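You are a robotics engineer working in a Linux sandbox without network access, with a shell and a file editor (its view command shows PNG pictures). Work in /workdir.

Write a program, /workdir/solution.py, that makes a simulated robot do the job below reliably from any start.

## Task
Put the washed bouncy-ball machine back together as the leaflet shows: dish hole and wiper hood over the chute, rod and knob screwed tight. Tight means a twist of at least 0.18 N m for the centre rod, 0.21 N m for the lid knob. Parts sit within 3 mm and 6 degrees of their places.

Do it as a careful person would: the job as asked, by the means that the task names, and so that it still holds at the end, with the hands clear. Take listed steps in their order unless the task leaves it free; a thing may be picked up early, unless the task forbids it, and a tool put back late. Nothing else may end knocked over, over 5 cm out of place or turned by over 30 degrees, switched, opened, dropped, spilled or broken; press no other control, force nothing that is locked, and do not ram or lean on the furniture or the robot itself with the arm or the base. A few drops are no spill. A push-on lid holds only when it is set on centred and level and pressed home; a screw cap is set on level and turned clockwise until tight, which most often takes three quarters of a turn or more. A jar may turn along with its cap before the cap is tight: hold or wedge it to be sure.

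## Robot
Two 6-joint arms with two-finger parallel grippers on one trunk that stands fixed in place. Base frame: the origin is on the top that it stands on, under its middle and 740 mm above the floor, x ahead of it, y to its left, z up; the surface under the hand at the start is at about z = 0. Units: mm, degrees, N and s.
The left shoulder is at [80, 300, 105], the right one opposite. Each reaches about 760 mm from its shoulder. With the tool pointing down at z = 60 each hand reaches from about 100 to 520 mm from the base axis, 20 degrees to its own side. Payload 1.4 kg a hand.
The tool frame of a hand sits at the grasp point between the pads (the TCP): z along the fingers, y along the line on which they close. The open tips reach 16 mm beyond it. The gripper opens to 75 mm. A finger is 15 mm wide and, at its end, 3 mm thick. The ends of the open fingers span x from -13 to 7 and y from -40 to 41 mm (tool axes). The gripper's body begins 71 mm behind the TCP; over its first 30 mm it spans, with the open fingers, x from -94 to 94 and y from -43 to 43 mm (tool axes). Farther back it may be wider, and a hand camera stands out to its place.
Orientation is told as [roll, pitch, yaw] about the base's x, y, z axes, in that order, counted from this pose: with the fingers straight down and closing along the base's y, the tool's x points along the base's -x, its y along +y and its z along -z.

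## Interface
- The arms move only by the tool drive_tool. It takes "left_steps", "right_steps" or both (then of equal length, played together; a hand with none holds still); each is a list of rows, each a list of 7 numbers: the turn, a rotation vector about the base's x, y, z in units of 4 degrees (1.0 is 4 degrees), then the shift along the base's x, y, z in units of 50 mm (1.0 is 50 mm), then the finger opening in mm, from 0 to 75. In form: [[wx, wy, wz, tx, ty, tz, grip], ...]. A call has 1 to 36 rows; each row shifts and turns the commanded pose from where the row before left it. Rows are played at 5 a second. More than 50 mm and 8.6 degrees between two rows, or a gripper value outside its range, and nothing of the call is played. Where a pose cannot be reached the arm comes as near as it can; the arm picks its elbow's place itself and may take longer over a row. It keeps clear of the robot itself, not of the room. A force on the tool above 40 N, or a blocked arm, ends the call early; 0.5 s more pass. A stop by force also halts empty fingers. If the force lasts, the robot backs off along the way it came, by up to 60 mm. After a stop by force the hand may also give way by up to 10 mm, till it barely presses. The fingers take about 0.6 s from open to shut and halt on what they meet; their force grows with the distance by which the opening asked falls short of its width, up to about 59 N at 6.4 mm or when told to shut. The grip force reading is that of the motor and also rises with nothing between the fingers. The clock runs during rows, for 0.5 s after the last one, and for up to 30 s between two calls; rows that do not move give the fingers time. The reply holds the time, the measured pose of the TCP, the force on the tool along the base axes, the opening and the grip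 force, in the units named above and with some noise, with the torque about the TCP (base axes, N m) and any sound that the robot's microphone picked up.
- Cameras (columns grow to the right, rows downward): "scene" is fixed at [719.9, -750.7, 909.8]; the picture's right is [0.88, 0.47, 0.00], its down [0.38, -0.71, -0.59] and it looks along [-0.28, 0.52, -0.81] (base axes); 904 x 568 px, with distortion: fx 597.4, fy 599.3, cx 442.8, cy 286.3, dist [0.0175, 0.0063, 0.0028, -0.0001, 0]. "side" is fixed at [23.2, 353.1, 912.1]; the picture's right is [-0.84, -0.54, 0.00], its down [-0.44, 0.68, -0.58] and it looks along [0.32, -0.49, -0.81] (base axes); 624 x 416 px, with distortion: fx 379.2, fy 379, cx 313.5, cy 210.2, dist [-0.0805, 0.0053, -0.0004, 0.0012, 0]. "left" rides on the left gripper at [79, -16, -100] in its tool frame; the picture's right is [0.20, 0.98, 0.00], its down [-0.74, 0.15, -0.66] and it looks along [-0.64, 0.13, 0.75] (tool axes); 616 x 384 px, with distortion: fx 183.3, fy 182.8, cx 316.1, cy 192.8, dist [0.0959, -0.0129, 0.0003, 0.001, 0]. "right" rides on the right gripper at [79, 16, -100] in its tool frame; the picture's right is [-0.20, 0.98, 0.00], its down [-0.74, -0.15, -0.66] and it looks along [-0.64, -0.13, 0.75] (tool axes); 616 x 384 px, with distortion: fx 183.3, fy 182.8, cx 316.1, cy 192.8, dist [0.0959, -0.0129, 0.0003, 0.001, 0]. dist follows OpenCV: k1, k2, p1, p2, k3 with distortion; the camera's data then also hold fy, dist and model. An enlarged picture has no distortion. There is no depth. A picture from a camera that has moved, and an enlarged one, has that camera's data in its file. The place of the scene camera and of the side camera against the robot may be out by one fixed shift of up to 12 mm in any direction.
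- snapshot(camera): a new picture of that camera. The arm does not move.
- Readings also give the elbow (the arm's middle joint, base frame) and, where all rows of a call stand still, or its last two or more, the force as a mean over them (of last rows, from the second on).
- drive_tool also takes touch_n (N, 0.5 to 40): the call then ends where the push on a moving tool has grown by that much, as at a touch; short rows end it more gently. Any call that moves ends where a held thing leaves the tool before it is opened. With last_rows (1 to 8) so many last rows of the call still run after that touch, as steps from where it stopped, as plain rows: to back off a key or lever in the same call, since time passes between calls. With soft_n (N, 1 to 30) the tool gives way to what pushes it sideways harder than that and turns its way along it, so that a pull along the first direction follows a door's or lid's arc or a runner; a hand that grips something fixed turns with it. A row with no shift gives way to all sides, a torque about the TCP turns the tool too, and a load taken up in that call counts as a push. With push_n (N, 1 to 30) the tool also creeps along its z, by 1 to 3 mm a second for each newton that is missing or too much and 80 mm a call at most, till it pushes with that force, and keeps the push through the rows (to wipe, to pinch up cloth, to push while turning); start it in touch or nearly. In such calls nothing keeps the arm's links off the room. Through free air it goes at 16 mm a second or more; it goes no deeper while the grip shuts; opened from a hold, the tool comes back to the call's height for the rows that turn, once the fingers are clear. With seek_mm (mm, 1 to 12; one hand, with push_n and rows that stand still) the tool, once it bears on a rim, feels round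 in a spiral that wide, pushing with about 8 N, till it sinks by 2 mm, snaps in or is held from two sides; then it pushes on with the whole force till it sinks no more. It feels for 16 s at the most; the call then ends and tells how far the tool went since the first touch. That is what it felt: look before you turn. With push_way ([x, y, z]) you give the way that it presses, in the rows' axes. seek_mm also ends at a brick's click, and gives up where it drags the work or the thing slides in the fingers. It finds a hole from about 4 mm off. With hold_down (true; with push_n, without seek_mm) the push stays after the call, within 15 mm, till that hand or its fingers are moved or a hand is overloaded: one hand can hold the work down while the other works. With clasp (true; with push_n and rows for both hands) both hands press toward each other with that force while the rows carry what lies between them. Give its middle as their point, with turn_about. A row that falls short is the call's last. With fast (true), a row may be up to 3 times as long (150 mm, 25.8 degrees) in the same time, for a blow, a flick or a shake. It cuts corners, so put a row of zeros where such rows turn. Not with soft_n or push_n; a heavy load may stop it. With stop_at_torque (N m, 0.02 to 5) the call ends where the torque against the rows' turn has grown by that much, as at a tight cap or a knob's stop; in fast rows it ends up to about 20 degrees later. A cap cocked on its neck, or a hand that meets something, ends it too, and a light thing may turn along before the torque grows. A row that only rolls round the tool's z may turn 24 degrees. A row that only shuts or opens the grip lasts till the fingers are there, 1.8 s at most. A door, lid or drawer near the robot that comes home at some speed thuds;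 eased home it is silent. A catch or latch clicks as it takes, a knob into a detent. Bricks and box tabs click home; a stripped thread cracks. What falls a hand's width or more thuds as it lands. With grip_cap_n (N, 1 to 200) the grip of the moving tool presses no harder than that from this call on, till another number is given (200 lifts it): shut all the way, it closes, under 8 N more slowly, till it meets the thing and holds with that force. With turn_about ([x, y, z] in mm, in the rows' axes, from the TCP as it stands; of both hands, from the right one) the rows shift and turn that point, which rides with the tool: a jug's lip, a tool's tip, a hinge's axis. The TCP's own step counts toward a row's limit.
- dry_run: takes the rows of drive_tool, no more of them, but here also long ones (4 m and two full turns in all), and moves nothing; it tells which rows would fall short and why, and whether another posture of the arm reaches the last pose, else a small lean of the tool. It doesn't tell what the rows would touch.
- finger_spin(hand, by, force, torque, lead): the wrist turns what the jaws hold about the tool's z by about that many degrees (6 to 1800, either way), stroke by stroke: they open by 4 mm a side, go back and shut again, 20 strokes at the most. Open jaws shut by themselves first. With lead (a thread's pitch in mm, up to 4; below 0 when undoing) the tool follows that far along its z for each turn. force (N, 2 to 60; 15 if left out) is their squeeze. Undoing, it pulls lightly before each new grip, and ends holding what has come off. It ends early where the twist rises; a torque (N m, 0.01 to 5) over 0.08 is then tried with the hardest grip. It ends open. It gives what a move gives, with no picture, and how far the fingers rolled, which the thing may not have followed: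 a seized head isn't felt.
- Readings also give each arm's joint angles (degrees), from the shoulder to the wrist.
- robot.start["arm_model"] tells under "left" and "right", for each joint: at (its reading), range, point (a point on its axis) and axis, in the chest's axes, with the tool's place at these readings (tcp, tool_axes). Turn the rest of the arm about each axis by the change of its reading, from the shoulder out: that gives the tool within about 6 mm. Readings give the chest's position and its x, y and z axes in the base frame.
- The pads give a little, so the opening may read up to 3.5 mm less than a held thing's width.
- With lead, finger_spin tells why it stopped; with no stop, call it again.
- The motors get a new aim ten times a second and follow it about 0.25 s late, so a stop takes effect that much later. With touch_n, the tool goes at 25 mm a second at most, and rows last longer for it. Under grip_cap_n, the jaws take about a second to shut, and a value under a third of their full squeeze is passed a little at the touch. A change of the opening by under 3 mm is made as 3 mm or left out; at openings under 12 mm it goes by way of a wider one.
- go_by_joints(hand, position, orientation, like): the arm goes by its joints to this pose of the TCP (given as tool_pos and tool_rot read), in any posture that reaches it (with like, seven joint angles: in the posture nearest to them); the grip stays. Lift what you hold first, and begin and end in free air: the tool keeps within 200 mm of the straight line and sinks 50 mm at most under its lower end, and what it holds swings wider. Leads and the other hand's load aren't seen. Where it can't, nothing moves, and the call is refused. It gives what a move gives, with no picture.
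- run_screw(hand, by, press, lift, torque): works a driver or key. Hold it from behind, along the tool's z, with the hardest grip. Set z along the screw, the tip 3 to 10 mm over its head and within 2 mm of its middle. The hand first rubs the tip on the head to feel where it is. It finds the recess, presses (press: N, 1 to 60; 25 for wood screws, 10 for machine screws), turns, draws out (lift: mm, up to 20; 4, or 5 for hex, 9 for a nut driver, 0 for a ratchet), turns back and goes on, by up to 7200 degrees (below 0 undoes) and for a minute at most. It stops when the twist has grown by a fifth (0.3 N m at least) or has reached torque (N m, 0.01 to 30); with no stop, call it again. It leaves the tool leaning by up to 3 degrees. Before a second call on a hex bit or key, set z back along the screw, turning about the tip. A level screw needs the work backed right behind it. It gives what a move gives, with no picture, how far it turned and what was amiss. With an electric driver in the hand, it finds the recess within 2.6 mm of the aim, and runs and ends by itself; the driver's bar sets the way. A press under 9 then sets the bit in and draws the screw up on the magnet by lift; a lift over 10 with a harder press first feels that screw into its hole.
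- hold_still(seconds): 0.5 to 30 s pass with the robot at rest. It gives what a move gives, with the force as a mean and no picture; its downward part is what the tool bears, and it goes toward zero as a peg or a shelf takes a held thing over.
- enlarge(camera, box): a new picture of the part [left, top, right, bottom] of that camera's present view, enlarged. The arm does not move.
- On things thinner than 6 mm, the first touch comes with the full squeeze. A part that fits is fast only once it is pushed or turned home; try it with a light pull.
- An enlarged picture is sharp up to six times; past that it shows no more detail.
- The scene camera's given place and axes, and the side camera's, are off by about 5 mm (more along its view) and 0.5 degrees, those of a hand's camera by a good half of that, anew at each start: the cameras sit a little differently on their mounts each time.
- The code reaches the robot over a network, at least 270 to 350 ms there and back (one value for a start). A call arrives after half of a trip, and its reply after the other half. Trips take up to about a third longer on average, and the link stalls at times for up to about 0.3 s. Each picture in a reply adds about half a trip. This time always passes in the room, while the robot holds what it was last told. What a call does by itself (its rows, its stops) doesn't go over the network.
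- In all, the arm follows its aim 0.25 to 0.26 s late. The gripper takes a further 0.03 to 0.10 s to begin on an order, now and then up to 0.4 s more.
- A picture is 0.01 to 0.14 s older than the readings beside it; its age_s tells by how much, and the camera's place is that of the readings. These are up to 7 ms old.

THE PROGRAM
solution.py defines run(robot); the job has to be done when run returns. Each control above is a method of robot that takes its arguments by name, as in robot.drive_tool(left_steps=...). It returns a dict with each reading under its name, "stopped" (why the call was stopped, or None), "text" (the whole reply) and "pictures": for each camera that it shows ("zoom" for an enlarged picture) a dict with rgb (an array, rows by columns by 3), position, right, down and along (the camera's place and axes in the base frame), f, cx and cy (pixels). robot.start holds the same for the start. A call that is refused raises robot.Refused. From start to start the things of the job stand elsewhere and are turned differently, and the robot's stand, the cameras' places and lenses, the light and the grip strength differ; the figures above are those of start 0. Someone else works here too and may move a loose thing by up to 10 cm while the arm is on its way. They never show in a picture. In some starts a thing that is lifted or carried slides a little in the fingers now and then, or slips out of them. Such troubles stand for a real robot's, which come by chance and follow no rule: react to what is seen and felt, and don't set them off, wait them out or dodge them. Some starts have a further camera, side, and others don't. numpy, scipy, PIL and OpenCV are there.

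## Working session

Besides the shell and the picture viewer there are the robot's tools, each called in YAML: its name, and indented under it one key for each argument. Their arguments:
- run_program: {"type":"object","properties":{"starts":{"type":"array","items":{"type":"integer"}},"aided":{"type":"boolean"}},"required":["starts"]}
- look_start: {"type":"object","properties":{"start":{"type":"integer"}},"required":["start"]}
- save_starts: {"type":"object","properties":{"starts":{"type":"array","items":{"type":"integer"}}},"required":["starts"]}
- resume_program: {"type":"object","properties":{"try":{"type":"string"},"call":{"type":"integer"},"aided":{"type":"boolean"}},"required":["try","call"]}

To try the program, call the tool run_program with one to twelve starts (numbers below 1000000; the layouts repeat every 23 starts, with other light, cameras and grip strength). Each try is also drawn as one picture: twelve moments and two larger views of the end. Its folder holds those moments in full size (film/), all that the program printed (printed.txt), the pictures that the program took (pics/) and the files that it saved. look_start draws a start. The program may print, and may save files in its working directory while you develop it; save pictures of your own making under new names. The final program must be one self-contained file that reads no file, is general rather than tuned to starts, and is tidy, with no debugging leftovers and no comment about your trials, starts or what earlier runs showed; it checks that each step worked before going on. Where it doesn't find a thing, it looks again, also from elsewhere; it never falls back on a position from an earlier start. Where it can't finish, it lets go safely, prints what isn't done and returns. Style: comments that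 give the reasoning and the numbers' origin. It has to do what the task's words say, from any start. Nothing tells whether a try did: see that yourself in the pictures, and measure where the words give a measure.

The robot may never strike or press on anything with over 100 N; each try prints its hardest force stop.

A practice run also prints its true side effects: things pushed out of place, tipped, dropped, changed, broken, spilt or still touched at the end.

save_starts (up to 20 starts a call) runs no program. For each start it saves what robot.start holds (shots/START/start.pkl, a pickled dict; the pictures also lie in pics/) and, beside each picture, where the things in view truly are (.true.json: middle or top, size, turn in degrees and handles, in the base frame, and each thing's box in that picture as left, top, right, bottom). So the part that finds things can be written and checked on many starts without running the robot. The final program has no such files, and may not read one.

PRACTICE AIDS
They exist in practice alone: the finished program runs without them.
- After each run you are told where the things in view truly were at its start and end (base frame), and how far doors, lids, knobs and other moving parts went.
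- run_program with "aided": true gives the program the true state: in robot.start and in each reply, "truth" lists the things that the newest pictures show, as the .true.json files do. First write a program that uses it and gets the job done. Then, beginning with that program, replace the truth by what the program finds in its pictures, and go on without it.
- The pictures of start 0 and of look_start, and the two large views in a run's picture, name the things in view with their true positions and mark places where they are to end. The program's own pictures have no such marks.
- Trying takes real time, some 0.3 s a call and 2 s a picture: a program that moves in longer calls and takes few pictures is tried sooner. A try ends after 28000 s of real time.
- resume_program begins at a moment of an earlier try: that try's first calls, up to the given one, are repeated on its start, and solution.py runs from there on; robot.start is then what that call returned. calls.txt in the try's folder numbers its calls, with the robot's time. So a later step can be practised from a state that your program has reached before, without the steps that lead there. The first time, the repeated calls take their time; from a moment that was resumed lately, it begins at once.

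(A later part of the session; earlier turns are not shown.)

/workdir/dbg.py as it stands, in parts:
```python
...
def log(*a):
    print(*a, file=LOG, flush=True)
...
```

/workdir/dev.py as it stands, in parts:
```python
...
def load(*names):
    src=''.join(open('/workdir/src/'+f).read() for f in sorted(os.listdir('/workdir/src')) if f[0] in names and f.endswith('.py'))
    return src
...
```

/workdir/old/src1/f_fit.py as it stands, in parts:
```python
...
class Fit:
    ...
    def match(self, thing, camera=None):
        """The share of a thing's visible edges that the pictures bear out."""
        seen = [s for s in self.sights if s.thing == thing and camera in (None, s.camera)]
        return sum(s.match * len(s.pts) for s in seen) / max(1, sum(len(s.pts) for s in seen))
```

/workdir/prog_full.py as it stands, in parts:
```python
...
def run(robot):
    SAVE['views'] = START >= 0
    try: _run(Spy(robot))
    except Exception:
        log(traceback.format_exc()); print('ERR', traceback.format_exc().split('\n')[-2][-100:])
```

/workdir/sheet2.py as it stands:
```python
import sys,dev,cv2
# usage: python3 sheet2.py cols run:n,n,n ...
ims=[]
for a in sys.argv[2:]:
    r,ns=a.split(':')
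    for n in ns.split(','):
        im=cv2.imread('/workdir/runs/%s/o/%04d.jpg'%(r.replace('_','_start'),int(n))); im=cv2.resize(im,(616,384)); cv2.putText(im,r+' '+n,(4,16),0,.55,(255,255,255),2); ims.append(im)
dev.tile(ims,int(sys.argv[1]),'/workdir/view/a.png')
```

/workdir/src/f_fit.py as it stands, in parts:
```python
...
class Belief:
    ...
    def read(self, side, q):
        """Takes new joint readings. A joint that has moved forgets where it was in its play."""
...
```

```bash
cd /workdir; sed -i "s/^G\['Job'\].seated=.*/G['Job'].seated=lambda s,p:True; G['Job'].sway=lambda *a:None/" mock.py
time timeout 400 python3 mock.py 4; grep "==\|!!" /tmp/mock/log.txt | grep -v state | cut -c1-150; (nohup sh -c 'for i in 1 2 3 4 5 6; do sleep 300; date; ps aux --sort=-%cpu | head -5 | cut -c1-150; uptime; done' > /tmp/ps.txt 2>&1 &)
```

```text
Stopped: the cup doesn't get to its place
Not done: cup, chute, body, mechanism, dish, wheel, wiper, rod, globe, lid, knob
== LEG #4 cup right g 30 lean -10 low 24 w 56 cost 2.0 seat 5s
!! TROUBLE in insert: Trouble("the cup doesn't go in")
== LEG #62 cup right g 30 lean -10 low 24 w 56 cost 3.2 seat 0s
!! TROUBLE in insert: Trouble("the cup doesn't go in")
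== LEG #107 cup right g 30 lean -10 low 24 w 56 cost 5.2 seat 2s
!! TROUBLE in insert: Trouble("the cup doesn't go in")
== LEG #152 cup right g 30 lean -10 low 24 w 56 cost 7.2 seat 2s
!! TROUBLE in insert: Trouble("the cup doesn't go in")
== LEG #197 cup right g 30 lean -10 low 24 w 56 cost 9.2 seat 2s
!! TROUBLE in insert: Trouble("the cup doesn't go in")
== LEG #242 cup right g 30 lean -10 low 24 w 56 cost 11.2 seat 2s
!! TROUBLE in insert: Trouble("the cup doesn't go in")
== LEG #287 cup right g 30 lean -10 low 24 w 56 cost 13.2 seat 2s
!! TROUBLE in insert: Trouble("the cup doesn't go in")
== LEG #332 cup right g 30 lean -10 low 24 w 56 cost 15.2 seat 2s
!! TROUBLE in insert: Trouble("the cup doesn't go in")
== LEG #377 cup right g 30 lean -10 low 24 w 56 cost 17.2 seat 2s
!! TROUBLE in insert: Trouble("the cup doesn't go in")
== LEG #422 cup right g 30 lean -10 low 24 w 56 cost 19.2 seat 2s
!! TROUBLE in insert: Trouble("the cup doesn't go in")
== LEG #467 cup right g 30 lean -10 low 24 w 56 cost 21.2 seat 2s
!! TROUBLE in insert: Trouble("the cup doesn't go in")
real	5m4.903s
user	4m42.114s
sys	0m43.039s
```

```bash
cd /workdir; sed -n 34,46p /tmp/mock/log.txt | cut -c1-200
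```

```text
  #27 t57 driv r n3  [np.float64(379.4), np.float64(-216.5), np.float64(53.0)] F [-1.2, 0.5, -0.8] M [0, 0, 0.5] w 55  
  #28 t58 driv r n3  [np.float64(379.4), np.float64(-216.5), np.float64(52.3)] F [-1.2, 0.5, -0.8] M [0, 0, 0.5] w 55  
 see #29 right 0.9s cup 0.00/195; foot 0.00/211 TRUE [ 118.6 -135.2  -11.9] yaw -64 tilt 0 (#0) BELIEF [ 0.  -0.  -2.7 -0.  -0.  -0. ]
  #30 t62 driv r n12  [np.float64(379.3), np.float64(-216.5), np.float64(73.3)] F [-1.2, 0.5, -0.8] M [0, 0, 0.5] w 55  
 see #31 right 1.1s cup 0.00/242; foot 0.00/237 TRUE [ 118.6 -135.2  -11.9] yaw -64 tilt 0 (#0) BELIEF [ 0.  -0.  21.3 -0.  -0.  -0. ]
  #32 t64 driv r n9  [np.float64(379.3), np.float64(-216.5), np.float64(64.3)] F [-1.2, 0.5, -0.8] M [0, 0, 0.5] w 55  
 see #33 right 1.1s cup 0.00/242; foot 0.00/217 TRUE [ 118.6 -135.2  -11.9] yaw -64 tilt 0 (#0) BELIEF [ 0.  -0.  12.3 -0.  -0.  -0. ]
  #34 t66 driv r n3  [np.float64(379.4), np.float64(-216.6), np.float64(60.5)] F [-1.2, 0.5, -0.8] M [0, 0, 0.5] w 55  
  #35 t67 driv r n3  [np.float64(379.4), np.float64(-216.6), np.float64(56.7)] F [-1.2, 0.5, -0.8] M [0, 0, 0.5] w 55  
  #36 t68 driv r n3  [np.float64(379.4), np.float64(-216.6), np.float64(53.0)] F [-1.2, 0.5, -0.8] M [0, 0, 0.5] w 55  
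  #37 t70 driv r n3  [np.float64(379.4), np.float64(-216.6), np.float64(52.3)] F [-1.2, 0.5, -0.8] M [0, 0, 0.5] w 55  
 see #38 right 0.9s cup 0.00/195; foot 0.00/212 TRUE [ 118.6 -135.2  -11.9] yaw -64 tilt 0 (#0) BELIEF [-0.   0.  -2.6 -0.  -0.  -0. ]
  #39 t73 driv r n12  [np.float64(379.4), np.float64(-216.6), np.float64(73.2)] F [-1.2, 0.5, -0.8] M [0, 0, 0.5] w 55  
```

run_program:
  starts: [69,70,71,72,73,74,76,78,82,83,85,87]
  aided: true

```text
start 69: the program ran to its end; ended at 2340 s after 930 calls; force stops 0; side effects: none; picture: runs/023_start69/film.png
truly, at the start (base frame, mm): machine foot middle [286.0, -188.0, 82.0], turned -118.0 degrees; coin cup middle [470.0, -169.0, 18.0], turned 143.0 degrees; ball chute middle [107.0, 50.0, 17.0], turned 13.0 degrees; machine body middle [481.0, 120.0, 50.0], turned 76.0 degrees; coin mechanism middle [367.0, -2.0, 27.0], turned 115.0 degrees; hopper dish middle [238.0, 179.0, 19.0], turned 71.0 degrees; pocket wheel middle [403.0, -331.0, 12.0], turned -37.0 degrees; wiper plate middle [510.0, -249.0, 12.0], turned -28.0 degrees; clear globe middle [682.0, -430.0, 50.0], turned -133.0 degrees; machine lid middle [516.0, -527.0, 16.0], turned -61.0 degrees; centre rod middle [643.0, -337.0, 58.0], turned -29.0 degrees; lid knob middle [579.0, -350.0, 10.0], turned -34.0 degrees; sealed jar of bouncy balls middle [346.0, 389.0, 61.0], turned -45.0 degrees
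truly, at the end (base frame, mm): machine foot middle [286.0, -188.0, 82.0], turned -119.0 degrees; coin cup middle [317.0, -206.0, 30.0], turned 61.0 degrees; ball chute middle [252.0, -170.0, 29.0], turned -118.0 degrees; machine body middle [292.0, -192.0, 62.0], turned -119.0 degrees; coin mechanism middle [244.0, -165.0, 83.0], turned -119.0 degrees; hopper dish middle [292.0, -192.0, 124.0], turned -119.0 degrees; pocket wheel middle [293.0, -192.0, 128.0], turned -119.0 degrees; wiper plate middle [289.0, -190.0, 142.0], turned -122.0 degrees; clear globe middle [293.0, -192.0, 181.0], turned -72.0 degrees; machine lid middle [293.0, -192.0, 240.0], turned 57.0 degrees; centre rod middle [293.0, -192.0, 211.0], turned -134.0 degrees; lid knob middle [293.0, -192.0, 265.0], turned -140.0 degrees; sealed jar of bouncy balls middle [346.0, 389.0, 61.0], turned -45.0 degrees
The machine is together, with rod and knob tight.

start 70: the program ran to its end; ended at 711 s after 287 calls; force stops 0; side effects: none; picture: runs/023_start70/film.png
truly, at the start (base frame, mm): machine foot middle [183.0, -46.0, 82.0], turned 152.0 degrees; coin cup middle [181.0, 278.0, 18.0], turned 7.0 degrees; ball chute middle [509.0, 77.0, 17.0], turned -22.0 degrees; machine body middle [602.0, 251.0, 50.0], turned 30.0 degrees; coin mechanism middle [375.0, 246.0, 27.0], turned 105.0 degrees; hopper dish middle [177.0, 418.0, 19.0], turned 88.0 degrees; pocket wheel middle [230.0, 140.0, 12.0], turned 91.0 degrees; wiper plate middle [385.0, -3.0, 12.0], turned 74.0 degrees; clear globe middle [427.0, -248.0, 50.0], turned -89.0 degrees; machine lid middle [243.0, -312.0, 16.0], turned -109.0 degrees; centre rod middle [365.0, -146.0, 58.0], turned -106.0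 degrees; lid knob middle [356.0, 106.0, 10.0], turned 135.0 degrees; ball machine leaflet middle [656.0, -199.0, 133.0], turned -88.0 degrees; sealed jar of bouncy balls middle [670.0, 480.0, 61.0], turned -90.0 degrees
truly, at the end (base frame, mm): machine foot middle [104.0, -103.0, 82.0], turned 157.0 degrees; coin cup middle [89.0, -137.0, 30.0], turned -23.0 degrees; ball chute middle [119.0, -69.0, 29.0], turned 158.0 degrees; machine body middle [101.0, -111.0, 62.0], turned 157.0 degrees; coin mechanism middle [375.0, 246.0, 27.0], turned 105.0 degrees; hopper dish middle [177.0, 418.0, 19.0], turned 88.0 degrees; pocket wheel middle [230.0, 140.0, 12.0], turned 91.0 degrees; wiper plate middle [385.0, -3.0, 12.0], turned 74.0 degrees; clear globe middle [427.0, -248.0, 50.0], turned -89.0 degrees; machine lid middle [243.0, -312.0, 16.0], turned -109.0 degrees; centre rod middle [365.0, -146.0, 58.0], turned -106.0 degrees; lid knob middle [356.0, 106.0, 10.0], turned 135.0 degrees
Stopped: no grasp reaches both the mechanism and its seat
Not done: mechanism, dish, wheel, wiper, rod, globe, lid, knob

start 71: the program ran to its end; ended at 2787 s after 1114 calls; force stops 0; side effects: none; picture: runs/023_start71/film.png
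truly, at the start (base frame, mm): machine foot middle [273.0, -15.0, 82.0], turned -87.0 degrees; coin cup middle [490.0, 99.0, 18.0], turned 145.0 degrees; ball chute middle [96.0, 38.0, 17.0], turned -170.0 degrees; machine body middle [453.0, -37.0, 50.0], turned 20.0 degrees; coin mechanism middle [325.0, 120.0, 27.0], turned -83.0 degrees; hopper dish middle [481.0, 304.0, 19.0], turned 138.0 degrees; pocket wheel middle [57.0, -135.0, 12.0], turned -100.0 degrees; wiper plate middle [289.0, -215.0, 12.0], turned 85.0 degrees; clear globe middle [468.0, -377.0, 50.0], turned -83.0 degrees; machine lid middle [247.0, -363.0, 16.0], turned -98.0 degrees; centre rod middle [516.0, -277.0, 58.0], turned -99.0 degrees; lid knob middle [327.0, -120.0, 10.0], turned -88.0 degrees; ball machine leaflet middle [658.0, -251.0, 133.0], turned -92.0 degrees; sealed jar of bouncy balls middle [670.0, 380.0, 61.0], turned -90.0 degrees
truly, at the end (base frame, mm): machine foot middle [273.0, -15.0, 82.0], turned -87.0 degrees; coin cup middle [309.0, -13.0, 30.0], turned -87.0 degrees; ball chute middle [235.0, -17.0, 29.0], turned -87.0 degrees; machine body middle [281.0, -14.0, 62.0], turned -87.0 degrees; coin mechanism middle [226.0, -17.0, 83.0], turned -87.0 degrees; hopper dish middle [281.0, -14.0, 124.0], turned -87.0 degrees; pocket wheel middle [280.0, -14.0, 128.0], turned -56.0 degrees; wiper plate middle [276.0, -14.0, 142.0], turned -90.0 degrees; clear globe middle [280.0, -14.0, 181.0], turned 8.0 degrees; machine lid middle [280.0, -15.0, 240.0], turned 27.0 degrees; centre rod middle [281.0, -14.0, 211.0], turned -166.0 degrees; lid knob middle [281.0, -14.0, 265.0], turned -144.0 degrees
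The machine is together, with rod and knob tight.

start 72: the program ran to its end; ended at 2427 s after 893 calls; force stops 0; side effects: none; picture: runs/023_start72/film.png
truly, at the start (base frame, mm): machine foot middle [380.0, 84.0, 82.0], turned 90.0 degrees; coin cup middle [149.0, 33.0, 18.0], turned 16.0 degrees; ball chute middle [162.0, 136.0, 17.0], turned -118.0 degrees; machine body middle [363.0, 371.0, 50.0], turned -124.0 degrees; coin mechanism middle [194.0, 309.0, 27.0], turned -30.0 degrees; hopper dish middle [160.0, 440.0, 19.0], turned -162.0 degrees; pocket wheel middle [254.0, -79.0, 12.0], turned -68.0 degrees; wiper plate middle [400.0, -217.0, 12.0], turned -84.0 degrees; clear globe middle [435.0, -406.0, 50.0], turned -87.0 degrees; machine lid middle [247.0, -278.0, 16.0], turned -162.0 degrees; centre rod middle [487.0, -138.0, 58.0], turned -72.0 degrees; lid knob middle [409.0, -96.0, 10.0], turned 152.0 degrees; ball machine leaflet middle [653.0, -186.0, 133.0], turned -88.0 degrees; sealed jar of bouncy balls middle [670.0, 480.0, 61.0], turned -90.0 degrees
truly, at the end (base frame, mm): machine foot middle [380.0, 84.0, 82.0], turned 89.0 degrees; coin cup middle [344.0, 85.0, 30.0], turned -91.0 degrees; ball chute middle [418.0, 84.0, 29.0], turned 90.0 degrees; machine body middle [372.0, 84.0, 62.0], turned 89.0 degrees; coin mechanism middle [427.0, 83.0, 83.0], turned 90.0 degrees; hopper dish middle [372.0, 84.0, 124.0], turned 89.0 degrees; pocket wheel middle [372.0, 84.0, 128.0], turned 89.0 degrees; wiper plate middle [377.0, 83.0, 141.0], turned 83.0 degrees; clear globe middle [373.0, 83.0, 181.0], turned 32.0 degrees; machine lid middle [372.0, 83.0, 240.0], turned -122.0 degrees; centre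 rod middle [372.0, 84.0, 211.0], turned 113.0 degrees; lid knob middle [372.0, 84.0, 265.0], turned 110.0 degrees
The machine is together, with rod and knob tight.

start 73: the program ran to its end; ended at 2209 s after 865 calls; force stops 0; side effects: none; picture: runs/023_start73/film.png
truly, at the start (base frame, mm): machine foot middle [378.0, -178.0, 82.0], turned -178.0 degrees; coin cup middle [256.0, -84.0, 18.0], turned -62.0 degrees; ball chute middle [534.0, -189.0, 17.0], turned 0.0 degrees; machine body middle [470.0, 186.0, 50.0], turned 134.0 degrees; coin mechanism middle [218.0, -179.0, 27.0], turned -145.0 degrees; hopper dish middle [249.0, 68.0, 19.0], turned -128.0 degrees; pocket wheel middle [272.0, -367.0, 12.0], turned 170.0 degrees; wiper plate middle [396.0, -343.0, 12.0], turned -94.0 degrees; clear globe middle [475.0, -574.0, 50.0], turned 168.0 degrees; machine lid middle [95.0, -511.0, 16.0], turned -44.0 degrees; centre rod middle [450.0, -469.0, 58.0], turned -107.0 degrees; lid knob middle [442.0, -27.0, 10.0], turned -139.0 degrees; sealed jar of bouncy balls middle [670.0, 180.0, 61.0], turned -90.0 degrees; ball machine leaflet middle [662.0, -523.0, 133.0], turned -91.0 degrees; red tape gun middle [229.0, 654.0, 29.0], turned 10.0 degrees
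truly, at the end (base frame, mm): machine foot middle [378.0, -178.0, 82.0], turned -179.0 degrees; coin cup middle [379.0, -215.0, 30.0], turned -178.0 degrees; ball chute middle [377.0, -140.0, 29.0], turned -179.0 degrees; machine body middle [378.0, -186.0, 62.0], turned -178.0 degrees; coin mechanism middle [377.0, -131.0, 83.0], turned -179.0 degrees; hopper dish middle [378.0, -186.0, 124.0], turned -179.0 degrees; pocket wheel middle [378.0, -186.0, 128.0], turned 180.0 degrees; wiper plate middle [379.0, -182.0, 141.0], turned 175.0 degrees; clear globe middle [378.0, -186.0, 181.0], turned -78.0 degrees; machine lid middle [378.0, -186.0, 240.0], turned 108.0 degrees; centre rod middle [378.0, -186.0, 210.0], turned 71.0 degrees; lid knob middle [378.0, -186.0, 265.0], turned 122.0 degrees; red tape gun middle [229.0, 654.0, 29.0], turned 10.0 degrees
The machine is together, with rod and knob tight.

start 74: the program ran to its end; ended at 2179 s after 862 calls; force stops 0; side effects: none; picture: runs/023_start74/film.png
truly, at the start (base frame, mm): machine foot middle [298.0, -83.0, 82.0], turned -179.0 degrees; coin cup middle [180.0, -179.0, 18.0], turned -22.0 degrees; ball chute middle [437.0, 145.0, 17.0], turned -107.0 degrees; machine body middle [601.0, -53.0, 50.0], turned -131.0 degrees; coin mechanism middle [449.0, -106.0, 27.0], turned -130.0 degrees; hopper dish middle [182.0, 123.0, 19.0], turned 180.0 degrees; pocket wheel middle [222.0, -358.0, 12.0], turned -154.0 degrees; wiper plate middle [441.0, -219.0, 12.0], turned 159.0 degrees; clear globe middle [333.0, -604.0, 50.0], turned -156.0 degrees; machine lid middle [83.0, -545.0, 16.0], turned 23.0 degrees; centre rod middle [482.0, -415.0, 58.0], turned -52.0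 degrees; lid knob middle [505.0, -354.0, 10.0], turned 169.0 degrees; sealed jar of bouncy balls middle [670.0, 180.0, 61.0], turned -90.0 degrees; ball machine leaflet middle [657.0, -487.0, 133.0], turned -91.0 degrees; red tape gun middle [229.0, 654.0, 29.0], turned 10.0 degrees
truly, at the end (base frame, mm): machine foot middle [298.0, -83.0, 82.0], turned -180.0 degrees; coin cup middle [298.0, -120.0, 30.0], turned -180.0 degrees; ball chute middle [298.0, -45.0, 29.0], turned -180.0 degrees; machine body middle [298.0, -91.0, 62.0], turned -179.0 degrees; coin mechanism middle [297.0, -35.0, 83.0], turned -179.0 degrees; hopper dish middle [298.0, -91.0, 124.0], turned -179.0 degrees; pocket wheel middle [298.0, -91.0, 128.0], turned -179.0 degrees; wiper plate middle [298.0, -86.0, 142.0], turned 176.0 degrees; clear globe middle [298.0, -91.0, 181.0], turned -39.0 degrees; machine lid middle [298.0, -91.0, 240.0], turned 104.0 degrees; centre rod middle [298.0, -91.0, 211.0], turned -145.0 degrees; lid knob middle [298.0, -91.0, 265.0], turned 177.0 degrees; red tape gun middle [229.0, 654.0, 29.0], turned 10.0 degrees
The machine is together, with rod and knob tight.

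start 76: the program ran to its end; ended at 2297 s after 924 calls; force stops 0; side effects: none; picture: runs/023_start76/film.png
truly, at the start (base frame, mm): machine foot middle [305.0, 215.0, 82.0], turned -3.0 degrees; coin cup middle [366.0, 579.0, 18.0], turned 35.0 degrees; ball chute middle [342.0, 58.0, 17.0], turned 157.0 degrees; machine body middle [616.0, 289.0, 50.0], turned 179.0 degrees; coin mechanism middle [109.0, 149.0, 27.0], turned -77.0 degrees; hopper dish middle [289.0, 398.0, 19.0], turned 11.0 degrees; pocket wheel middle [151.0, 10.0, 12.0], turned 179.0 degrees; wiper plate middle [349.0, -75.0, 12.0], turned -12.0 degrees; clear globe middle [342.0, -262.0, 50.0], turned -22.0 degrees; machine lid middle [138.0, -164.0, 16.0], turned -176.0 degrees; centre rod middle [471.0, 21.0, 58.0], turned -65.0 degrees; lid knob middle [481.0, 72.0, 10.0], turned 104.0 degrees; ball machine leaflet middle [642.0, -107.0, 133.0], turned -93.0 degrees; sealed jar of bouncy balls middle [670.0, 580.0, 61.0], turned -90.0 degrees
truly, at the end (base frame, mm): machine foot middle [305.0, 215.0, 82.0], turned -4.0 degrees; coin cup middle [307.0, 252.0, 30.0], turned 177.0 degrees; ball chute middle [302.0, 178.0, 29.0], turned -4.0 degrees; machine body middle [305.0, 223.0, 62.0], turned -4.0 degrees; coin mechanism middle [301.0, 168.0, 83.0], turned -3.0 degrees; hopper dish middle [305.0, 223.0, 124.0], turned -3.0 degrees; pocket wheel middle [306.0, 223.0, 128.0], turned -4.0 degrees; wiper plate middle [304.0, 219.0, 141.0], turned -10.0 degrees; clear globe middle [305.0, 223.0, 181.0], turned 38.0 degrees; machine lid middle [305.0, 223.0, 240.0], turned -92.0 degrees; centre rod middle [305.0, 223.0, 211.0], turned 135.0 degrees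; lid knob middle [305.0, 223.0, 265.0], turned 82.0 degrees
The machine is together, with rod and knob tight.

start 78: the program ran to its end; ended at 2211 s after 842 calls; force stops 0; side effects: none; picture: runs/023_start78/film.png
truly, at the start (base frame, mm): machine foot middle [311.0, 57.0, 82.0], turned -96.0 degrees; coin cup middle [250.0, 354.0, 18.0], turned 73.0 degrees; ball chute middle [210.0, 189.0, 17.0], turned -10.0 degrees; machine body middle [547.0, 163.0, 50.0], turned -147.0 degrees; coin mechanism middle [307.0, 217.0, 27.0], turned -136.0 degrees; hopper dish middle [469.0, 432.0, 19.0], turned -47.0 degrees; pocket wheel middle [113.0, -120.0, 12.0], turned 163.0 degrees; wiper plate middle [285.0, -95.0, 12.0], turned 90.0 degrees; clear globe middle [410.0, -247.0, 50.0], turned -5.0 degrees; machine lid middle [240.0, -322.0, 16.0], turned 96.0 degrees; centre rod middle [493.0, -126.0, 58.0], turned -73.0 degrees; lid knob middle [511.0, -177.0, 10.0], turned -72.0 degrees; ball machine leaflet middle [656.0, -186.0, 133.0], turned -93.0 degrees; sealed jar of bouncy balls middle [670.0, 480.0, 61.0], turned -90.0 degrees
truly, at the end (base frame, mm): machine foot middle [311.0, 58.0, 82.0], turned -96.0 degrees; coin cup middle [348.0, 54.0, 30.0], turned 84.0 degrees; ball chute middle [274.0, 62.0, 29.0], turned -96.0 degrees; machine body middle [319.0, 57.0, 62.0], turned -96.0 degrees; coin mechanism middle [264.0, 63.0, 83.0], turned -96.0 degrees; hopper dish middle [319.0, 56.0, 124.0], turned -96.0 degrees; pocket wheel middle [320.0, 57.0, 128.0], turned -97.0 degrees; wiper plate middle [315.0, 58.0, 142.0], turned -101.0 degrees; clear globe middle [320.0, 56.0, 181.0], turned 26.0 degrees; machine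 lid middle [319.0, 57.0, 240.0], turned 115.0 degrees; centre rod middle [319.0, 57.0, 211.0], turned 111.0 degrees; lid knob middle [319.0, 57.0, 265.0], turned -125.0 degrees
The machine is together, with rod and knob tight.

start 82: the program ran to its end; ended at 257 s after 99 calls; force stops 0; side effects: none; picture: runs/023_start82/film.png
truly, at the start (base frame, mm): machine foot middle [233.0, 350.0, 82.0], turned 92.0 degrees; coin cup middle [195.0, 212.0, 18.0], turned 135.0 degrees; ball chute middle [377.0, 509.0, 17.0], turned -87.0 degrees; machine body middle [501.0, 352.0, 50.0], turned -168.0 degrees; coin mechanism middle [363.0, 317.0, 27.0], turned -106.0 degrees; hopper dish middle [90.0, 562.0, 19.0], turned 35.0 degrees; pocket wheel middle [208.0, 70.0, 12.0], turned 95.0 degrees; wiper plate middle [329.0, 195.0, 12.0], turned -119.0 degrees; clear globe middle [355.0, -151.0, 50.0], turned -177.0 degrees; machine lid middle [154.0, -105.0, 16.0], turned 65.0 degrees; centre rod middle [438.0, 70.0, 58.0], turned -97.0 degrees; lid knob middle [303.0, 90.0, 10.0], turned -43.0 degrees; ball machine leaflet middle [596.0, -7.0, 133.0], turned -89.0 degrees; red toy fish middle [270.0, -615.0, 20.0], turned -65.0 degrees
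truly, at the end (base frame, mm): machine foot middle [178.0, 333.0, 82.0], turned 91.0 degrees; coin cup middle [195.0, 212.0, 18.0], turned 135.0 degrees; ball chute middle [377.0, 509.0, 17.0], turned -87.0 degrees; machine body middle [501.0, 352.0, 50.0], turned -168.0 degrees; coin mechanism middle [363.0, 317.0, 27.0], turned -106.0 degrees; hopper dish middle [90.0, 562.0, 19.0], turned 35.0 degrees; pocket wheel middle [208.0, 70.0, 12.0], turned 95.0 degrees; wiper plate middle [329.0, 195.0, 12.0], turned -119.0 degrees; clear globe middle [355.0, -151.0, 50.0], turned -177.0 degrees; machine lid middle [154.0, -105.0, 16.0], turned 65.0 degrees; centre rod middle [438.0, 70.0, 58.0], turned -97.0 degrees; lid knob middle [303.0, 90.0, 10.0], turned -43.0 degrees; red toy fish middle [270.0, -615.0, 20.0], turned -65.0 degrees
Stopped: no grasp reaches both the cup and its seat
Not done: cup, chute, body, mechanism, dish, wheel, wiper, rod, globe, lid, knob

start 83: the program ran to its end; ended at 2152 s after 846 calls; force stops 0; side effects: none; picture: runs/023_start83/film.png
truly, at the start (base frame, mm): machine foot middle [357.0, 13.0, 82.0], turned 85.0 degrees; coin cup middle [254.0, 182.0, 18.0], turned 50.0 degrees; ball chute middle [516.0, 6.0, 17.0], turned -41.0 degrees; machine body middle [509.0, 301.0, 50.0], turned 92.0 degrees; coin mechanism middle [485.0, 168.0, 27.0], turned -154.0 degrees; hopper dish middle [222.0, 326.0, 19.0], turned -35.0 degrees; pocket wheel middle [165.0, -14.0, 12.0], turned 53.0 degrees; wiper plate middle [196.0, -154.0, 12.0], turned -58.0 degrees; clear globe middle [455.0, -426.0, 50.0], turned -8.0 degrees; machine lid middle [281.0, -307.0, 16.0], turned 137.0 degrees; centre rod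 middle [454.0, -174.0, 58.0], turned -114.0 degrees; lid knob middle [546.0, 86.0, 10.0], turned -175.0 degrees; ball machine leaflet middle [640.0, -328.0, 133.0], turned -90.0 degrees; sealed jar of bouncy balls middle [670.0, 380.0, 61.0], turned -90.0 degrees
truly, at the end (base frame, mm): machine foot middle [358.0, 14.0, 82.0], turned 85.0 degrees; coin cup middle [322.0, 17.0, 30.0], turned -95.0 degrees; ball chute middle [395.0, 10.0, 29.0], turned 85.0 degrees; machine body middle [350.0, 15.0, 62.0], turned 85.0 degrees; coin mechanism middle [405.0, 10.0, 83.0], turned 85.0 degrees; hopper dish middle [350.0, 15.0, 124.0], turned 85.0 degrees; pocket wheel middle [349.0, 15.0, 128.0], turned 85.0 degrees; wiper plate middle [354.0, 14.0, 142.0], turned 80.0 degrees; clear globe middle [349.0, 15.0, 181.0], turned 110.0 degrees; machine lid middle [349.0, 14.0, 240.0], turned -130.0 degrees; centre rod middle [350.0, 15.0, 211.0], turned 91.0 degrees; lid knob middle [350.0, 15.0, 265.0], turned 168.0 degrees
The machine is together, with rod and knob tight.

start 85: the program ran to its end; ended at 2352 s after 952 calls; force stops 0; side effects: none; picture: runs/023_start85/film.png
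truly, at the start (base frame, mm): machine foot middle [344.0, -49.0, 82.0], turned 100.0 degrees; coin cup middle [375.0, 96.0, 18.0], turned -21.0 degrees; ball chute middle [555.0, 93.0, 17.0], turned 143.0 degrees; machine body middle [538.0, 237.0, 50.0], turned 103.0 degrees; coin mechanism middle [516.0, -1.0, 27.0], turned 152.0 degrees; hopper dish middle [205.0, 129.0, 19.0], turned 72.0 degrees; pocket wheel middle [234.0, -283.0, 12.0], turned -94.0 degrees; wiper plate middle [369.0, -270.0, 12.0], turned 156.0 degrees; clear globe middle [370.0, -565.0, 50.0], turned -109.0 degrees; machine lid middle [143.0, -496.0, 16.0], turned 43.0 degrees; centre rod middle [498.0, -279.0, 58.0], turned -87.0 degrees; lid knob middle [268.0, -432.0, 10.0], turned -95.0 degrees; ball machine leaflet middle [644.0, -347.0, 133.0], turned -92.0 degrees; sealed jar of bouncy balls middle [670.0, 280.0, 61.0], turned -90.0 degrees
truly, at the end (base frame, mm): machine foot middle [344.0, -49.0, 82.0], turned 99.0 degrees; coin cup middle [308.0, -55.0, 30.0], turned 100.0 degrees; ball chute middle [381.0, -42.0, 29.0], turned 100.0 degrees; machine body middle [336.0, -50.0, 62.0], turned 99.0 degrees; coin mechanism middle [390.0, -41.0, 83.0], turned 100.0 degrees; hopper dish middle [336.0, -50.0, 124.0], turned 99.0 degrees; pocket wheel middle [336.0, -50.0, 128.0], turned 99.0 degrees; wiper plate middle [340.0, -49.0, 142.0], turned 95.0 degrees; clear globe middle [335.0, -50.0, 181.0], turned 22.0 degrees; machine lid middle [335.0, -50.0, 240.0], turned -177.0 degrees; centre rod middle [336.0, -50.0, 211.0], turned 164.0 degrees; lid knob middle [336.0, -50.0, 265.0], turned -35.0 degrees
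The machine is together, with rod and knob tight.

start 87: the program ran to its end; ended at 2300 s after 948 calls; force stops 0; side effects: none; picture: runs/023_start87/film.png
truly, at the start (base frame, mm): machine foot middle [297.0, -220.0, 82.0], turned -90.0 degrees; coin cup middle [374.0, -76.0, 18.0], turned 33.0 degrees; ball chute middle [129.0, -221.0, 17.0], turned -72.0 degrees; machine body middle [529.0, 0.0, 50.0], turned 158.0 degrees; coin mechanism middle [239.0, -99.0, 27.0], turned -23.0 degrees; hopper dish middle [148.0, 127.0, 19.0], turned 91.0 degrees; pocket wheel middle [501.0, -238.0, 12.0], turned 180.0 degrees; wiper plate middle [410.0, -383.0, 12.0], turned -66.0 degrees; clear globe middle [183.0, -604.0, 50.0], turned 124.0 degrees; machine lid middle [232.0, -381.0, 16.0], turned -5.0 degrees; centre rod middle [339.0, -534.0, 58.0], turned -77.0 degrees; lid knob middle [412.0, -457.0, 10.0], turned -86.0 degrees; sealed jar of bouncy balls middle [670.0, 180.0, 61.0], turned -90.0 degrees; ball machine leaflet middle [620.0, -570.0, 133.0], turned -85.0 degrees; red tape gun middle [229.0, 654.0, 29.0], turned 10.0 degrees
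truly, at the end (base frame, mm): machine foot middle [297.0, -220.0, 82.0], turned -90.0 degrees; coin cup middle [334.0, -220.0, 30.0], turned 90.0 degrees; ball chute middle [259.0, -220.0, 29.0], turned -90.0 degrees; machine body middle [304.0, -220.0, 62.0], turned -90.0 degrees; coin mechanism middle [249.0, -220.0, 83.0], turned -91.0 degrees; hopper dish middle [305.0, -220.0, 124.0], turned -90.0 degrees; pocket wheel middle [305.0, -220.0, 128.0], turned -90.0 degrees; wiper plate middle [300.0, -220.0, 142.0], turned -91.0 degrees; clear globe middle [305.0, -220.0, 181.0], turned -133.0 degrees; machine lid middle [304.0, -220.0, 240.0], turned -30.0 degrees; centre rod middle [305.0, -220.0, 212.0], turned 20.0 degrees; lid knob middle [305.0, -220.0, 265.0], turned -162.0 degrees; red tape gun middle [229.0, 654.0, 29.0], turned 10.0 degrees
The machine is together, with rod and knob tight.
```

```bash
cd /workdir; cat /tmp/ps.txt | head -24; for s in 70 82; do grep "==\|!!\|>> find" runs/023_start$s/log.txt | grep -v "state\|see #" | cut -c1-330; done; ls runs/023_start72 | head -40; du -sh runs; df -h . | tail -1
```

```text
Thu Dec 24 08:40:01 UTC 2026
USER       PID %CPU %MEM    VSZ   RSS TTY      STAT START   TIME COMMAND
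 08:40:01 up  5:53,  0 users,  load average: 19.38, 10.24, 4.75
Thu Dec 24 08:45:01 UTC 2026
USER       PID %CPU %MEM    VSZ   RSS TTY      STAT START   TIME COMMAND
 08:45:01 up  5:58,  0 users,  load average: 12.56, 12.04, 7.10
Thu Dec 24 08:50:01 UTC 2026
USER       PID %CPU %MEM    VSZ   RSS TTY      STAT START   TIME COMMAND
 08:50:01 up  6:03,  0 users,  load average: 11.15, 11.69, 8.35
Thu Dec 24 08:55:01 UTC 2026
USER       PID %CPU %MEM    VSZ   RSS TTY      STAT START   TIME COMMAND
== SURVEY whee err[ 2.1 -3.3  0.1] yaw179.9 tilt0.0/0.0; jar err[ 4.4 -5.6 -0.3] yaw92.3 tilt0.1/0.0; leaf err[-16.3  -5.   -1.2] yaw0.6 tilt0.5/0.0; body err[ 2.8 -5.2 -0.2] yaw0.1 tilt0.2/0.0; lid err[-2.8 -5.1 -0.3] yaw-6.8 tilt0.1/0.0; cup err[ 2.3 -3.1  0. ] yaw-0.2 tilt0.0/0.0; glob err[-0.9 -6.4 -0.3] yaw4.9 tilt0.1/0.0; 
== LEG #52 cup left g 104 lean -10 low 22 w 27.8 cost 6.7 [120. 114. 150.] 148s
== LEG #81 cup right g 132 lean -10 low 22 w 27.8 cost 2.0 seat 1s
>> find #88 right foot
!! TROUBLE in approach: Moved('foot')
== LEG #90 cup right g 132 lean -10 low 22 w 27.8 cost 2.0 seat 104s
== LEG #126 chute right g 22 lean 44 low 12 w 38 cost 6.6 [ 288.  -78. -120.] 1s
== LEG #156 chute left g 49 lean 36 low 21 w 38 cost 1.3 seat 0s
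== LEG #208 body left g 41 lean 36 low 76 w 3.4 cost 6.6 [420. 450.   0.] 1s
== LEG #235 body left g 34 lean 52 low 76 w 3.4 cost 1.6 seat 0s
!! TROUBLE in next_leg: Stuck('no grasp reaches both the mechanism and its seat')
== SURVEY whee err[-0.4  1.   0.1] yaw-0.8 tilt0.1/0.0; jar ; body err[ 3.8 -1.8 -0.1] yaw0.1 tilt0.2/0.0; foot err[2.5 1.4 0.3] yaw-0.4 tilt0.0/0.0; wipe err[ 1.2 -0.7 -0.5] yaw-0.9 tilt0.0/0.0; cup err[0.7 1.3 0. ] yaw-1.0 tilt0.1/0.0; knob err[-1.1  0.2 -0.3] yaw2.7 tilt0.0/0.0; glob err[-4.1 -0.5 -0.1] yaw-6.9 tilt0.4/0.0; m
== LEG #92 foot left g 271 lean 20 low 105 w 14 cost 3.2 [ 240.  414. -150.] 68s
>> find #96 left foot
!! TROUBLE in approach: Moved('foot')
!! TROUBLE in next_leg: Stuck('no grasp reaches both the cup and its seat')
calls.txt
film
film.png
lags.pkl
log.txt
o
pics
printed.txt
solution.py
state_0048.pkl
state_0084.pkl
state_0114.pkl
state_0152.pkl
state_0199.pkl
state_0228.pkl
state_0294.pkl
state_0342.pkl
state_0389.pkl
state_0418.pkl
state_0461.pkl
state_0495.pkl
state_0587.pkl
state_0632.pkl
state_0677.pkl
state_0716.pkl
state_0891.pkl
v
12G	runs
/dev/vda        252G   14G   68G  17% /
```

View /workdir/runs/023_start72/film.png

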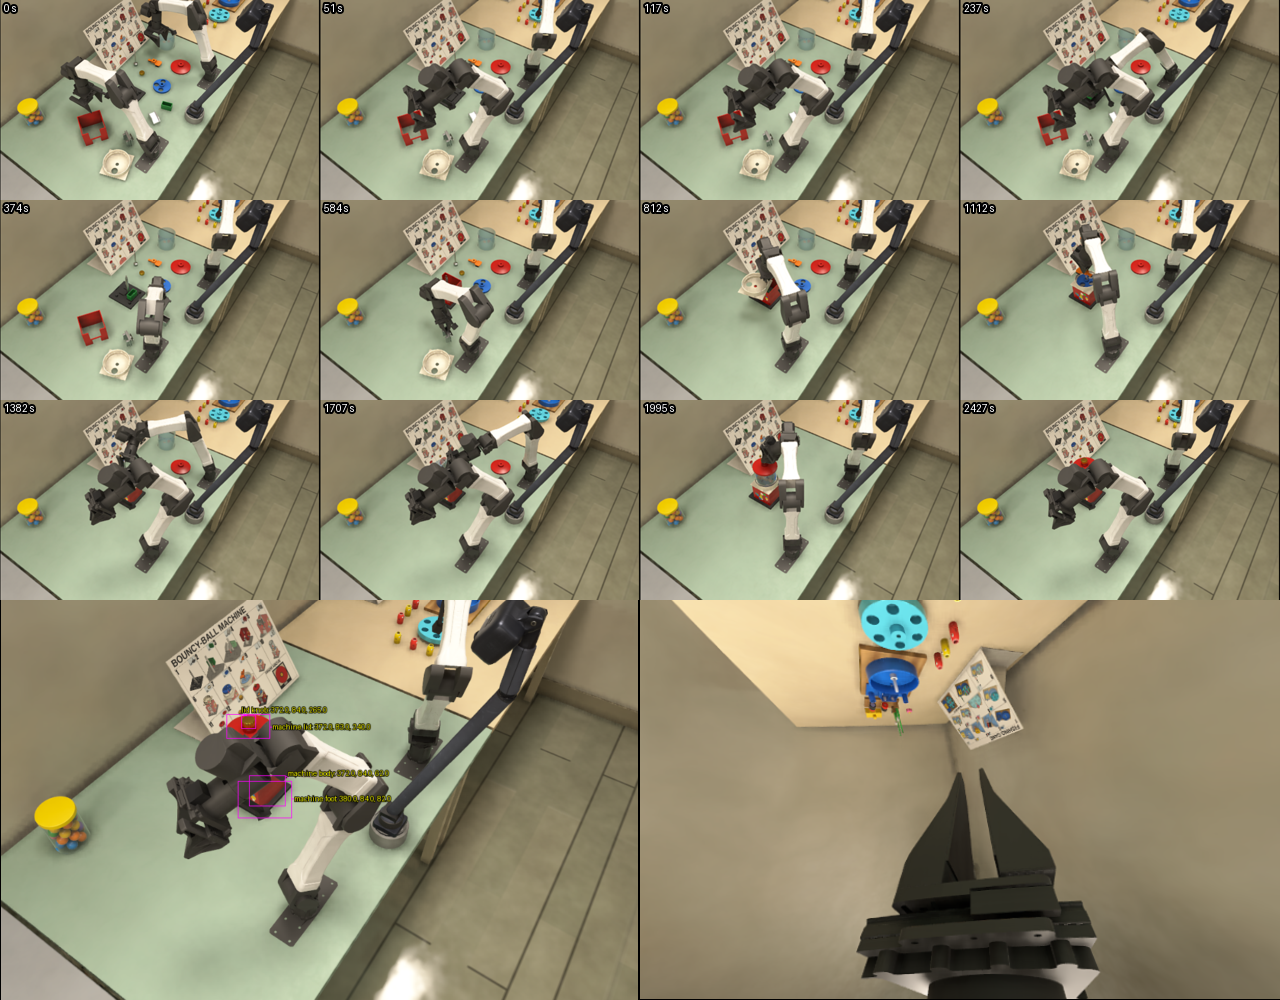

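```bash
cd /workdir; cat > tlog.py <<'E'
import sys,re,pickle,glob
def show(run,name,tail=26):
    L=open('runs/%s/log.txt'%run).read().split('\n')
    i=max(k for k,l in enumerate(L) if l.startswith('>> tighten') and name in l)
    j=next((k for k in range(i+1,len(L)) if L[k].startswith('== ')),len(L))
    out=[];cur=''
    for l in L[i:j]:
        m=re.match(r'  #(\d+) t\d+ driv (\w) n(\d+) (\{.*\})? .*M \[(.*?), (.*?), (.*?)\] w (\S+) (.*)',l)
        if m and m[4] and 'stop_at' in m[4]: cur+=' %.2f%s'%(float(m[7]),'S' if m[9].strip() else '')
        m=re.match(r' see #(\d+)',l)
        if m and cur:
            t=pickle.load(open('runs/%s/v/%04d.pkl'%(run,int(m[1])),'rb'))[3]
            f=t['foot']['yaw']; w=lambda a:(a+180)%360-180
            out.append('#%s%s | z %.1f yaw %.0f wip %.0f foot %.0f'%(m[1],cur,t[name]['foot_top_z'][0],w(t[name]['yaw']-f),w(t['wiper']['yaw']-f),f)); cur=''
    print(run,name,L[i-1][:100],len(out),'strokes'); print('\n'.join('   '+o for o in out[-tail:]))
for a in sys.argv[3:]: show(a,sys.argv[1],int(sys.argv[2]))
E
python3 tlog.py rod 7 023_start69 023_start72 023_start73 023_start76 023_start87 023_start71; python3 - <<'E'
import pickle
print(pickle.load(open('/workdir/runs/023_start72/state_0891.pkl','rb'))[1]['knob'])
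E
```

```text
023_start69 rod == LEG #519 rod right g 3 lean 52 low 4 w 26 cost 2.9 sweep 90 0s 26 strokes
   #627 0.02 | z 154.0 yaw 93 wip -1 foot -118
   #637 0.06 0.11 0.07 0.04 0.03 0.04 | z 154.0 yaw 4 wip -1 foot -118
   #647 0.00 0.05 0.01 0.04 0.08 0.02 | z 154.0 yaw -84 wip -5 foot -118
   #657 0.04 0.08 0.10 0.06 0.08 0.04 | z 154.0 yaw -172 wip -4 foot -118
   #667 0.09 0.12 0.08 0.01 0.04 0.02 | z 153.0 yaw 98 wip -5 foot -118
   #677 0.09 0.07 0.09 0.09 0.00 0.02 | z 153.0 yaw 9 wip -6 foot -118
   #685 0.30 0.61 0.67 0.44 | z 153.0 yaw -15 wip -5 foot -119
023_start72 rod   #496 t1238 driv l n23  [181.3, 471.3, 396.6] F [-1.0, 1.5, -0.9] M [0.0, 0.01, 0.02] w 15.2   16 strokes
   #554 0.28 | z 156.0 yaw 93 wip 1 foot 90
   #559 0.37 | z 156.0 yaw -29 wip 5 foot 90
   #564 0.19 | z 155.0 yaw -150 wip 1 foot 90
   #569 0.30 | z 155.0 yaw 89 wip 4 foot 90
   #574 0.26 | z 155.0 yaw -29 wip 0 foot 90
   #579 0.09 | z 154.0 yaw -154 wip 1 foot 90
   #586 0.11 0.42 0.91 | z 154.0 yaw 168 wip 5 foot 90
023_start73 rod == LEG #434 rod right g 3 lean 52 low 4 w 26 cost 2.9 sweep 120 0s 21 strokes
   #518 0.08 | z 154.0 yaw 162 wip -2 foot -178
   #530 0.06 0.07 0.08 0.08 0.07 0.13 0.08 0.05 | z 154.0 yaw 41 wip -4 foot -178
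   #542 0.04 0.07 0.04 0.06 0.09 0.03 0.05 0.02 | z 154.0 yaw -77 wip -4 foot -178
   #554 0.07 0.09 0.15 0.09 0.14 0.20 0.14 0.14 | z 153.0 yaw 163 wip -2 foot -178
   #566 -0.03 0.03 0.03 0.08 0.12 0.04 0.02 0.00 | z 153.0 yaw 45 wip -6 foot -178
   #578 0.44 0.14 0.22 0.17 0.20 0.19 0.18 0.13 | z 153.0 yaw -71 wip -6 foot -178
   #590 0.73 0.22 0.20 0.19 0.17 0.26 0.18 0.35 | z 153.0 yaw -177 wip -7 foot -178
023_start76 rod == LEG #463 rod left g 3 lean 52 low 4 w 26 cost 2.9 sweep 90 0s 21 strokes
   #545 0.12 | z 156.0 yaw 73 wip 2 foot -3
   #550 0.14 | z 155.0 yaw -16 wip 1 foot -3
   #555 0.17 | z 155.0 yaw -104 wip 2 foot -3
   #560 0.13 | z 155.0 yaw 169 wip 2 foot -3
   #565 0.12 | z 155.0 yaw 79 wip -4 foot -3
   #575 0.12 0.55 1.00 0.18 0.12 0.18 | z 154.0 yaw -5 wip 1 foot -3
   #581 0.19 0.56 | z 154.0 yaw -31 wip 5 foot -3
023_start87 rod == LEG #458 rod right g 4 lean 60 low 4 w 26 cost 3.3 sweep 90 0s 25 strokes
   #560 0.03 | z 155.0 yaw 177 wip 0 foot -90
   #565 0.10 | z 154.0 yaw 87 wip 0 foot -90
   #575 0.00 0.04 0.04 0.16 0.21 0.02 | z 154.0 yaw -4 wip -4 foot -90
   #585 0.08 0.04 0.06 0.05 0.20 0.06 | z 154.0 yaw -93 wip -4 foot -90
   #595 0.10 0.06 0.06 0.04 0.04 0.04 | z 154.0 yaw 177 wip -5 foot -90
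   #605 0.07 0.06 0.04 0.05 0.46 0.39 | z 153.0 yaw 111 wip -4 foot -90
   #610 0.40 | z 153.0 yaw 111 wip -5 foot -90
023_start71 rod == LEG #703 rod right g 3 lean 52 low 4 w 26 cost 3.0 sweep 120 0s 20 strokes
   #783 0.03 | z 155.0 yaw 165 wip 0 foot -87
   #795 0.05 0.03 0.09 0.04 0.08 0.03 0.02 0.06 | z 154.0 yaw 46 wip 0 foot -87
   #807 0.10 0.07 0.06 0.03 0.03 0.03 0.07 0.05 | z 154.0 yaw -76 wip 0 foot -87
   #819 0.08 0.06 0.07 0.05 0.06 0.11 0.06 0.04 | z 154.0 yaw 164 wip 0 foot -87
   #831 0.06 0.01 0.02 0.09 0.09 0.10 0.08 0.04 | z 153.0 yaw 45 wip -4 foot -87
   #843 0.04 0.08 0.06 0.07 0.09 0.07 0.05 0.01 | z 153.0 yaw -82 wip -5 foot -87
   #850 0.33 0.45 0.51 | z 153.0 yaw -79 wip -5 foot -87
{'name': 'lid knob', 'centre': [372.0, 84.0, 265.0], 'size': [32.0, 32.0, 20.0], 'yaw': 110.0, 'tilt': 0, 'foot_top_z': [256.0, 275.0], 'n': 891}
```

```bash
cd /workdir; awk '/>> tighten.*rod/{f=1} f' runs/023_start76/log.txt | sed -n '1,14p;108,135p' | cut -c1-190; python3 sheet2.py 2 023_76:560,575 023_72:579,586
```

```text
>> tighten #463 rod
>> approach #463 left  foot
  #464 t1051 driv l n20  [291.4, 189.0, 324.0] F [0.0, 0.5, -0.4] M [-0.03, 0.06, 0.02] w 44.0  
 see #465 scene 0.2s foot 0.77/212 err[-2.5  9.4  0.2] yaw0.5 tilt0.3/0.0; chut 0.77/190; body 0.73/207; mech 0.74/242; dish 0.82/463; whee 0.85/323; wipe 0.79/333; rod 0.88/196 
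 see #466 left 0.2s foot 0.00/0 
  #467 t1057 driv l n15  [252.8, 204.1, 205.1] F [1.0, 2.4, -3.9] M [-0.16, -0.03, 0.02] w 44.0  
 see #468 left 0.5s foot 0.00/0 err[-2.2  9.1  0.3] yaw0.7 tilt0.3/0.0; dish 0.79/265; whee 0.93/149; wipe 0.81/422; rod 0.87/155 
  #469 t1062 driv l n13  [297.6, 215.4, 186.8] F [-0.5, -0.2, 0.1] M [0.03, -0.02, 0.03] w 44.0  
 see #470 left 0.2s foot 0.00/0 err[-2.   9.4  0.3] yaw0.8 tilt0.3/0.0; dish 0.78/214; whee 0.93/150; wipe 0.84/389; rod 0.85/150 
  #471 t1064 driv l n3  [298.2, 215.7, 186.1] F [-1.1, -1.4, 1.4] M [0.13, 0.0, 0.03] w 25.2  
  #472 t1070 driv l n26 {'stop_at_torque': 0.6} [302.9, 230.6, 179.7] F [-1.5, -0.8, 0.4] M [-0.07, -0.1, 0.02] w 25.2  
  #473 t1072 driv l n3  [303.9, 231.4, 178.5] F [0.2, -0.8, 0.1] M [-0.04, 0.03, 0.01] w 44.0  
  #474 t1078 driv l n26  [296.2, 214.1, 180.9] F [0.5, 0.3, -0.4] M [-0.03, -0.02, -0.04] w 44.0  
 see #475 left 0.3s foot 0.00/0 err[-2.1  9.1  0.4] yaw0.9 tilt0.3/0.0; dish 0.76/205; whee 0.92/138; wipe 0.84/377; rod 0.87/150 
  #569 t1391 driv l n7 {'stop_at_torque': 0.6} [297.3, 226.1, 175.7] F [-3.6, -5.4, 0.2] M [0.19, -0.21, 1.0] w 25.5  
  #570 t1394 driv l n7 {'stop_at_torque': 0.6} [298.6, 228.7, 176.0] F [-2.4, -0.3, 1.3] M [0.02, 0.16, 0.18] w 24.4  
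  #571 t1396 driv l n7 {'stop_at_torque': 0.6} [300.1, 230.7, 173.2] F [-1.1, 2.2, 1.1] M [0.02, -0.05, 0.12] w 24.4  
  #572 t1399 driv l n7 {'stop_at_torque': 0.6} [302.1, 232.0, 170.3] F [-1.2, 0.0, 0.4] M [0.08, 0.05, 0.18] w 24.4  
  #573 t1400 driv l n3  [303.8, 231.2, 170.7] F [0.0, -0.3, 0.1] M [0.05, 0.01, 0.07] w 43.7  
  #574 t1406 driv l n26  [295.9, 212.5, 174.0] F [2.3, 1.1, 0.3] M [-0.02, 0.02, -0.13] w 43.7  
 see #575 left 0.3s foot 0.00/0 err[-2.2  8.6  0.4] yaw0.7 tilt0.3/0.0; dish 0.77/216; whee 0.81/98; wipe 0.79/318; rod 0.86/150 
  #576 t1409 driv l n3  [296.0, 214.3, 174.3] F [-0.7, 1.7, -0.2] M [-0.12, -0.12, -0.05] w 25.2  
  #577 t1411 driv l n7 {'stop_at_torque': 0.6} [296.0, 218.5, 176.3] F [-1.5, -3.0, 1.2] M [0.0, 0.02, 0.19] w 25.2  
  #578 t1414 driv l n7 {'stop_at_torque': 0.6} [296.7, 222.1, 176.9] F [-0.7, -3.9, 1.5] M [0.29, 0.08, 0.56] w 24.8  
  #579 t1416 driv l n3  [296.9, 222.1, 177.0] F [0.1, -1.4, 0.6] M [0.01, 0.07, 0.1] w 44.0  
  #580 t1419 driv l n11  [298.2, 213.5, 174.4] F [0.7, 1.9, -1.0] M [-0.01, 0.0, -0.05] w 44.0  
 see #581 left 0.9s foot 0.00/0 err[-2.2  8.6  0.4] yaw0.5 tilt0.3/0.0; dish 0.79/216; whee 0.84/98; wipe!! 0.52/300; rod 0.86/151 
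  #582 t1424 driv l n12  [251.2, 199.8, 186.8] F [0.2, -0.4, -0.3] M [0.01, 0.03, -0.03] w 44.0  
   rod TRUE [-0.4 -0.   1.5] yaw -1 tilt 0 (#582)
== state 0582 at call 582
>> next_leg #582
<< next_leg <<run_path>.Leg object at 0x7efc0cc34730>
== LEG #582 globe left g 13 lean 52 low 82 w 4 cost 2.6 seat 0s
>> pick #582 globe
>> approach #582 left  globe
  #583 t1427 driv l n9  [251.0, 202.0, 326.9] F [0.4, 0.8, -1.7] M [-0.05, -0.01, -0.03] w 21.8  
  #584 t1434 driv l n30  [253.7, -189.2, 151.0] F [-0.3, 0.9, 0.7] M [0.02, -0.03, -0.04] w 21.8  
 see #585 left 0.3s glob 0.50/939 err[ 3.7 10.3 -0.1] yaw-3.5 tilt0.2/0.0 
 see #586 left 0.0s  
  #587 t1438 driv l n7  [279.7, -267.8, 150.7] F [-1.0, 3.6, -1.6] M [-0.05, 0.0, 0.01] w 21.8  
 see #588 left 0.3s glob 0.51/746 err[ 3.7 10.1 -0.1] yaw-3.6 tilt0.2/0.0 
  #589 t1442 driv l n11  [278.8, -268.7, 112.9] F [0.6, -0.1, 0.7] M [0.01, -0.03, 0.02] w 21.8  
```

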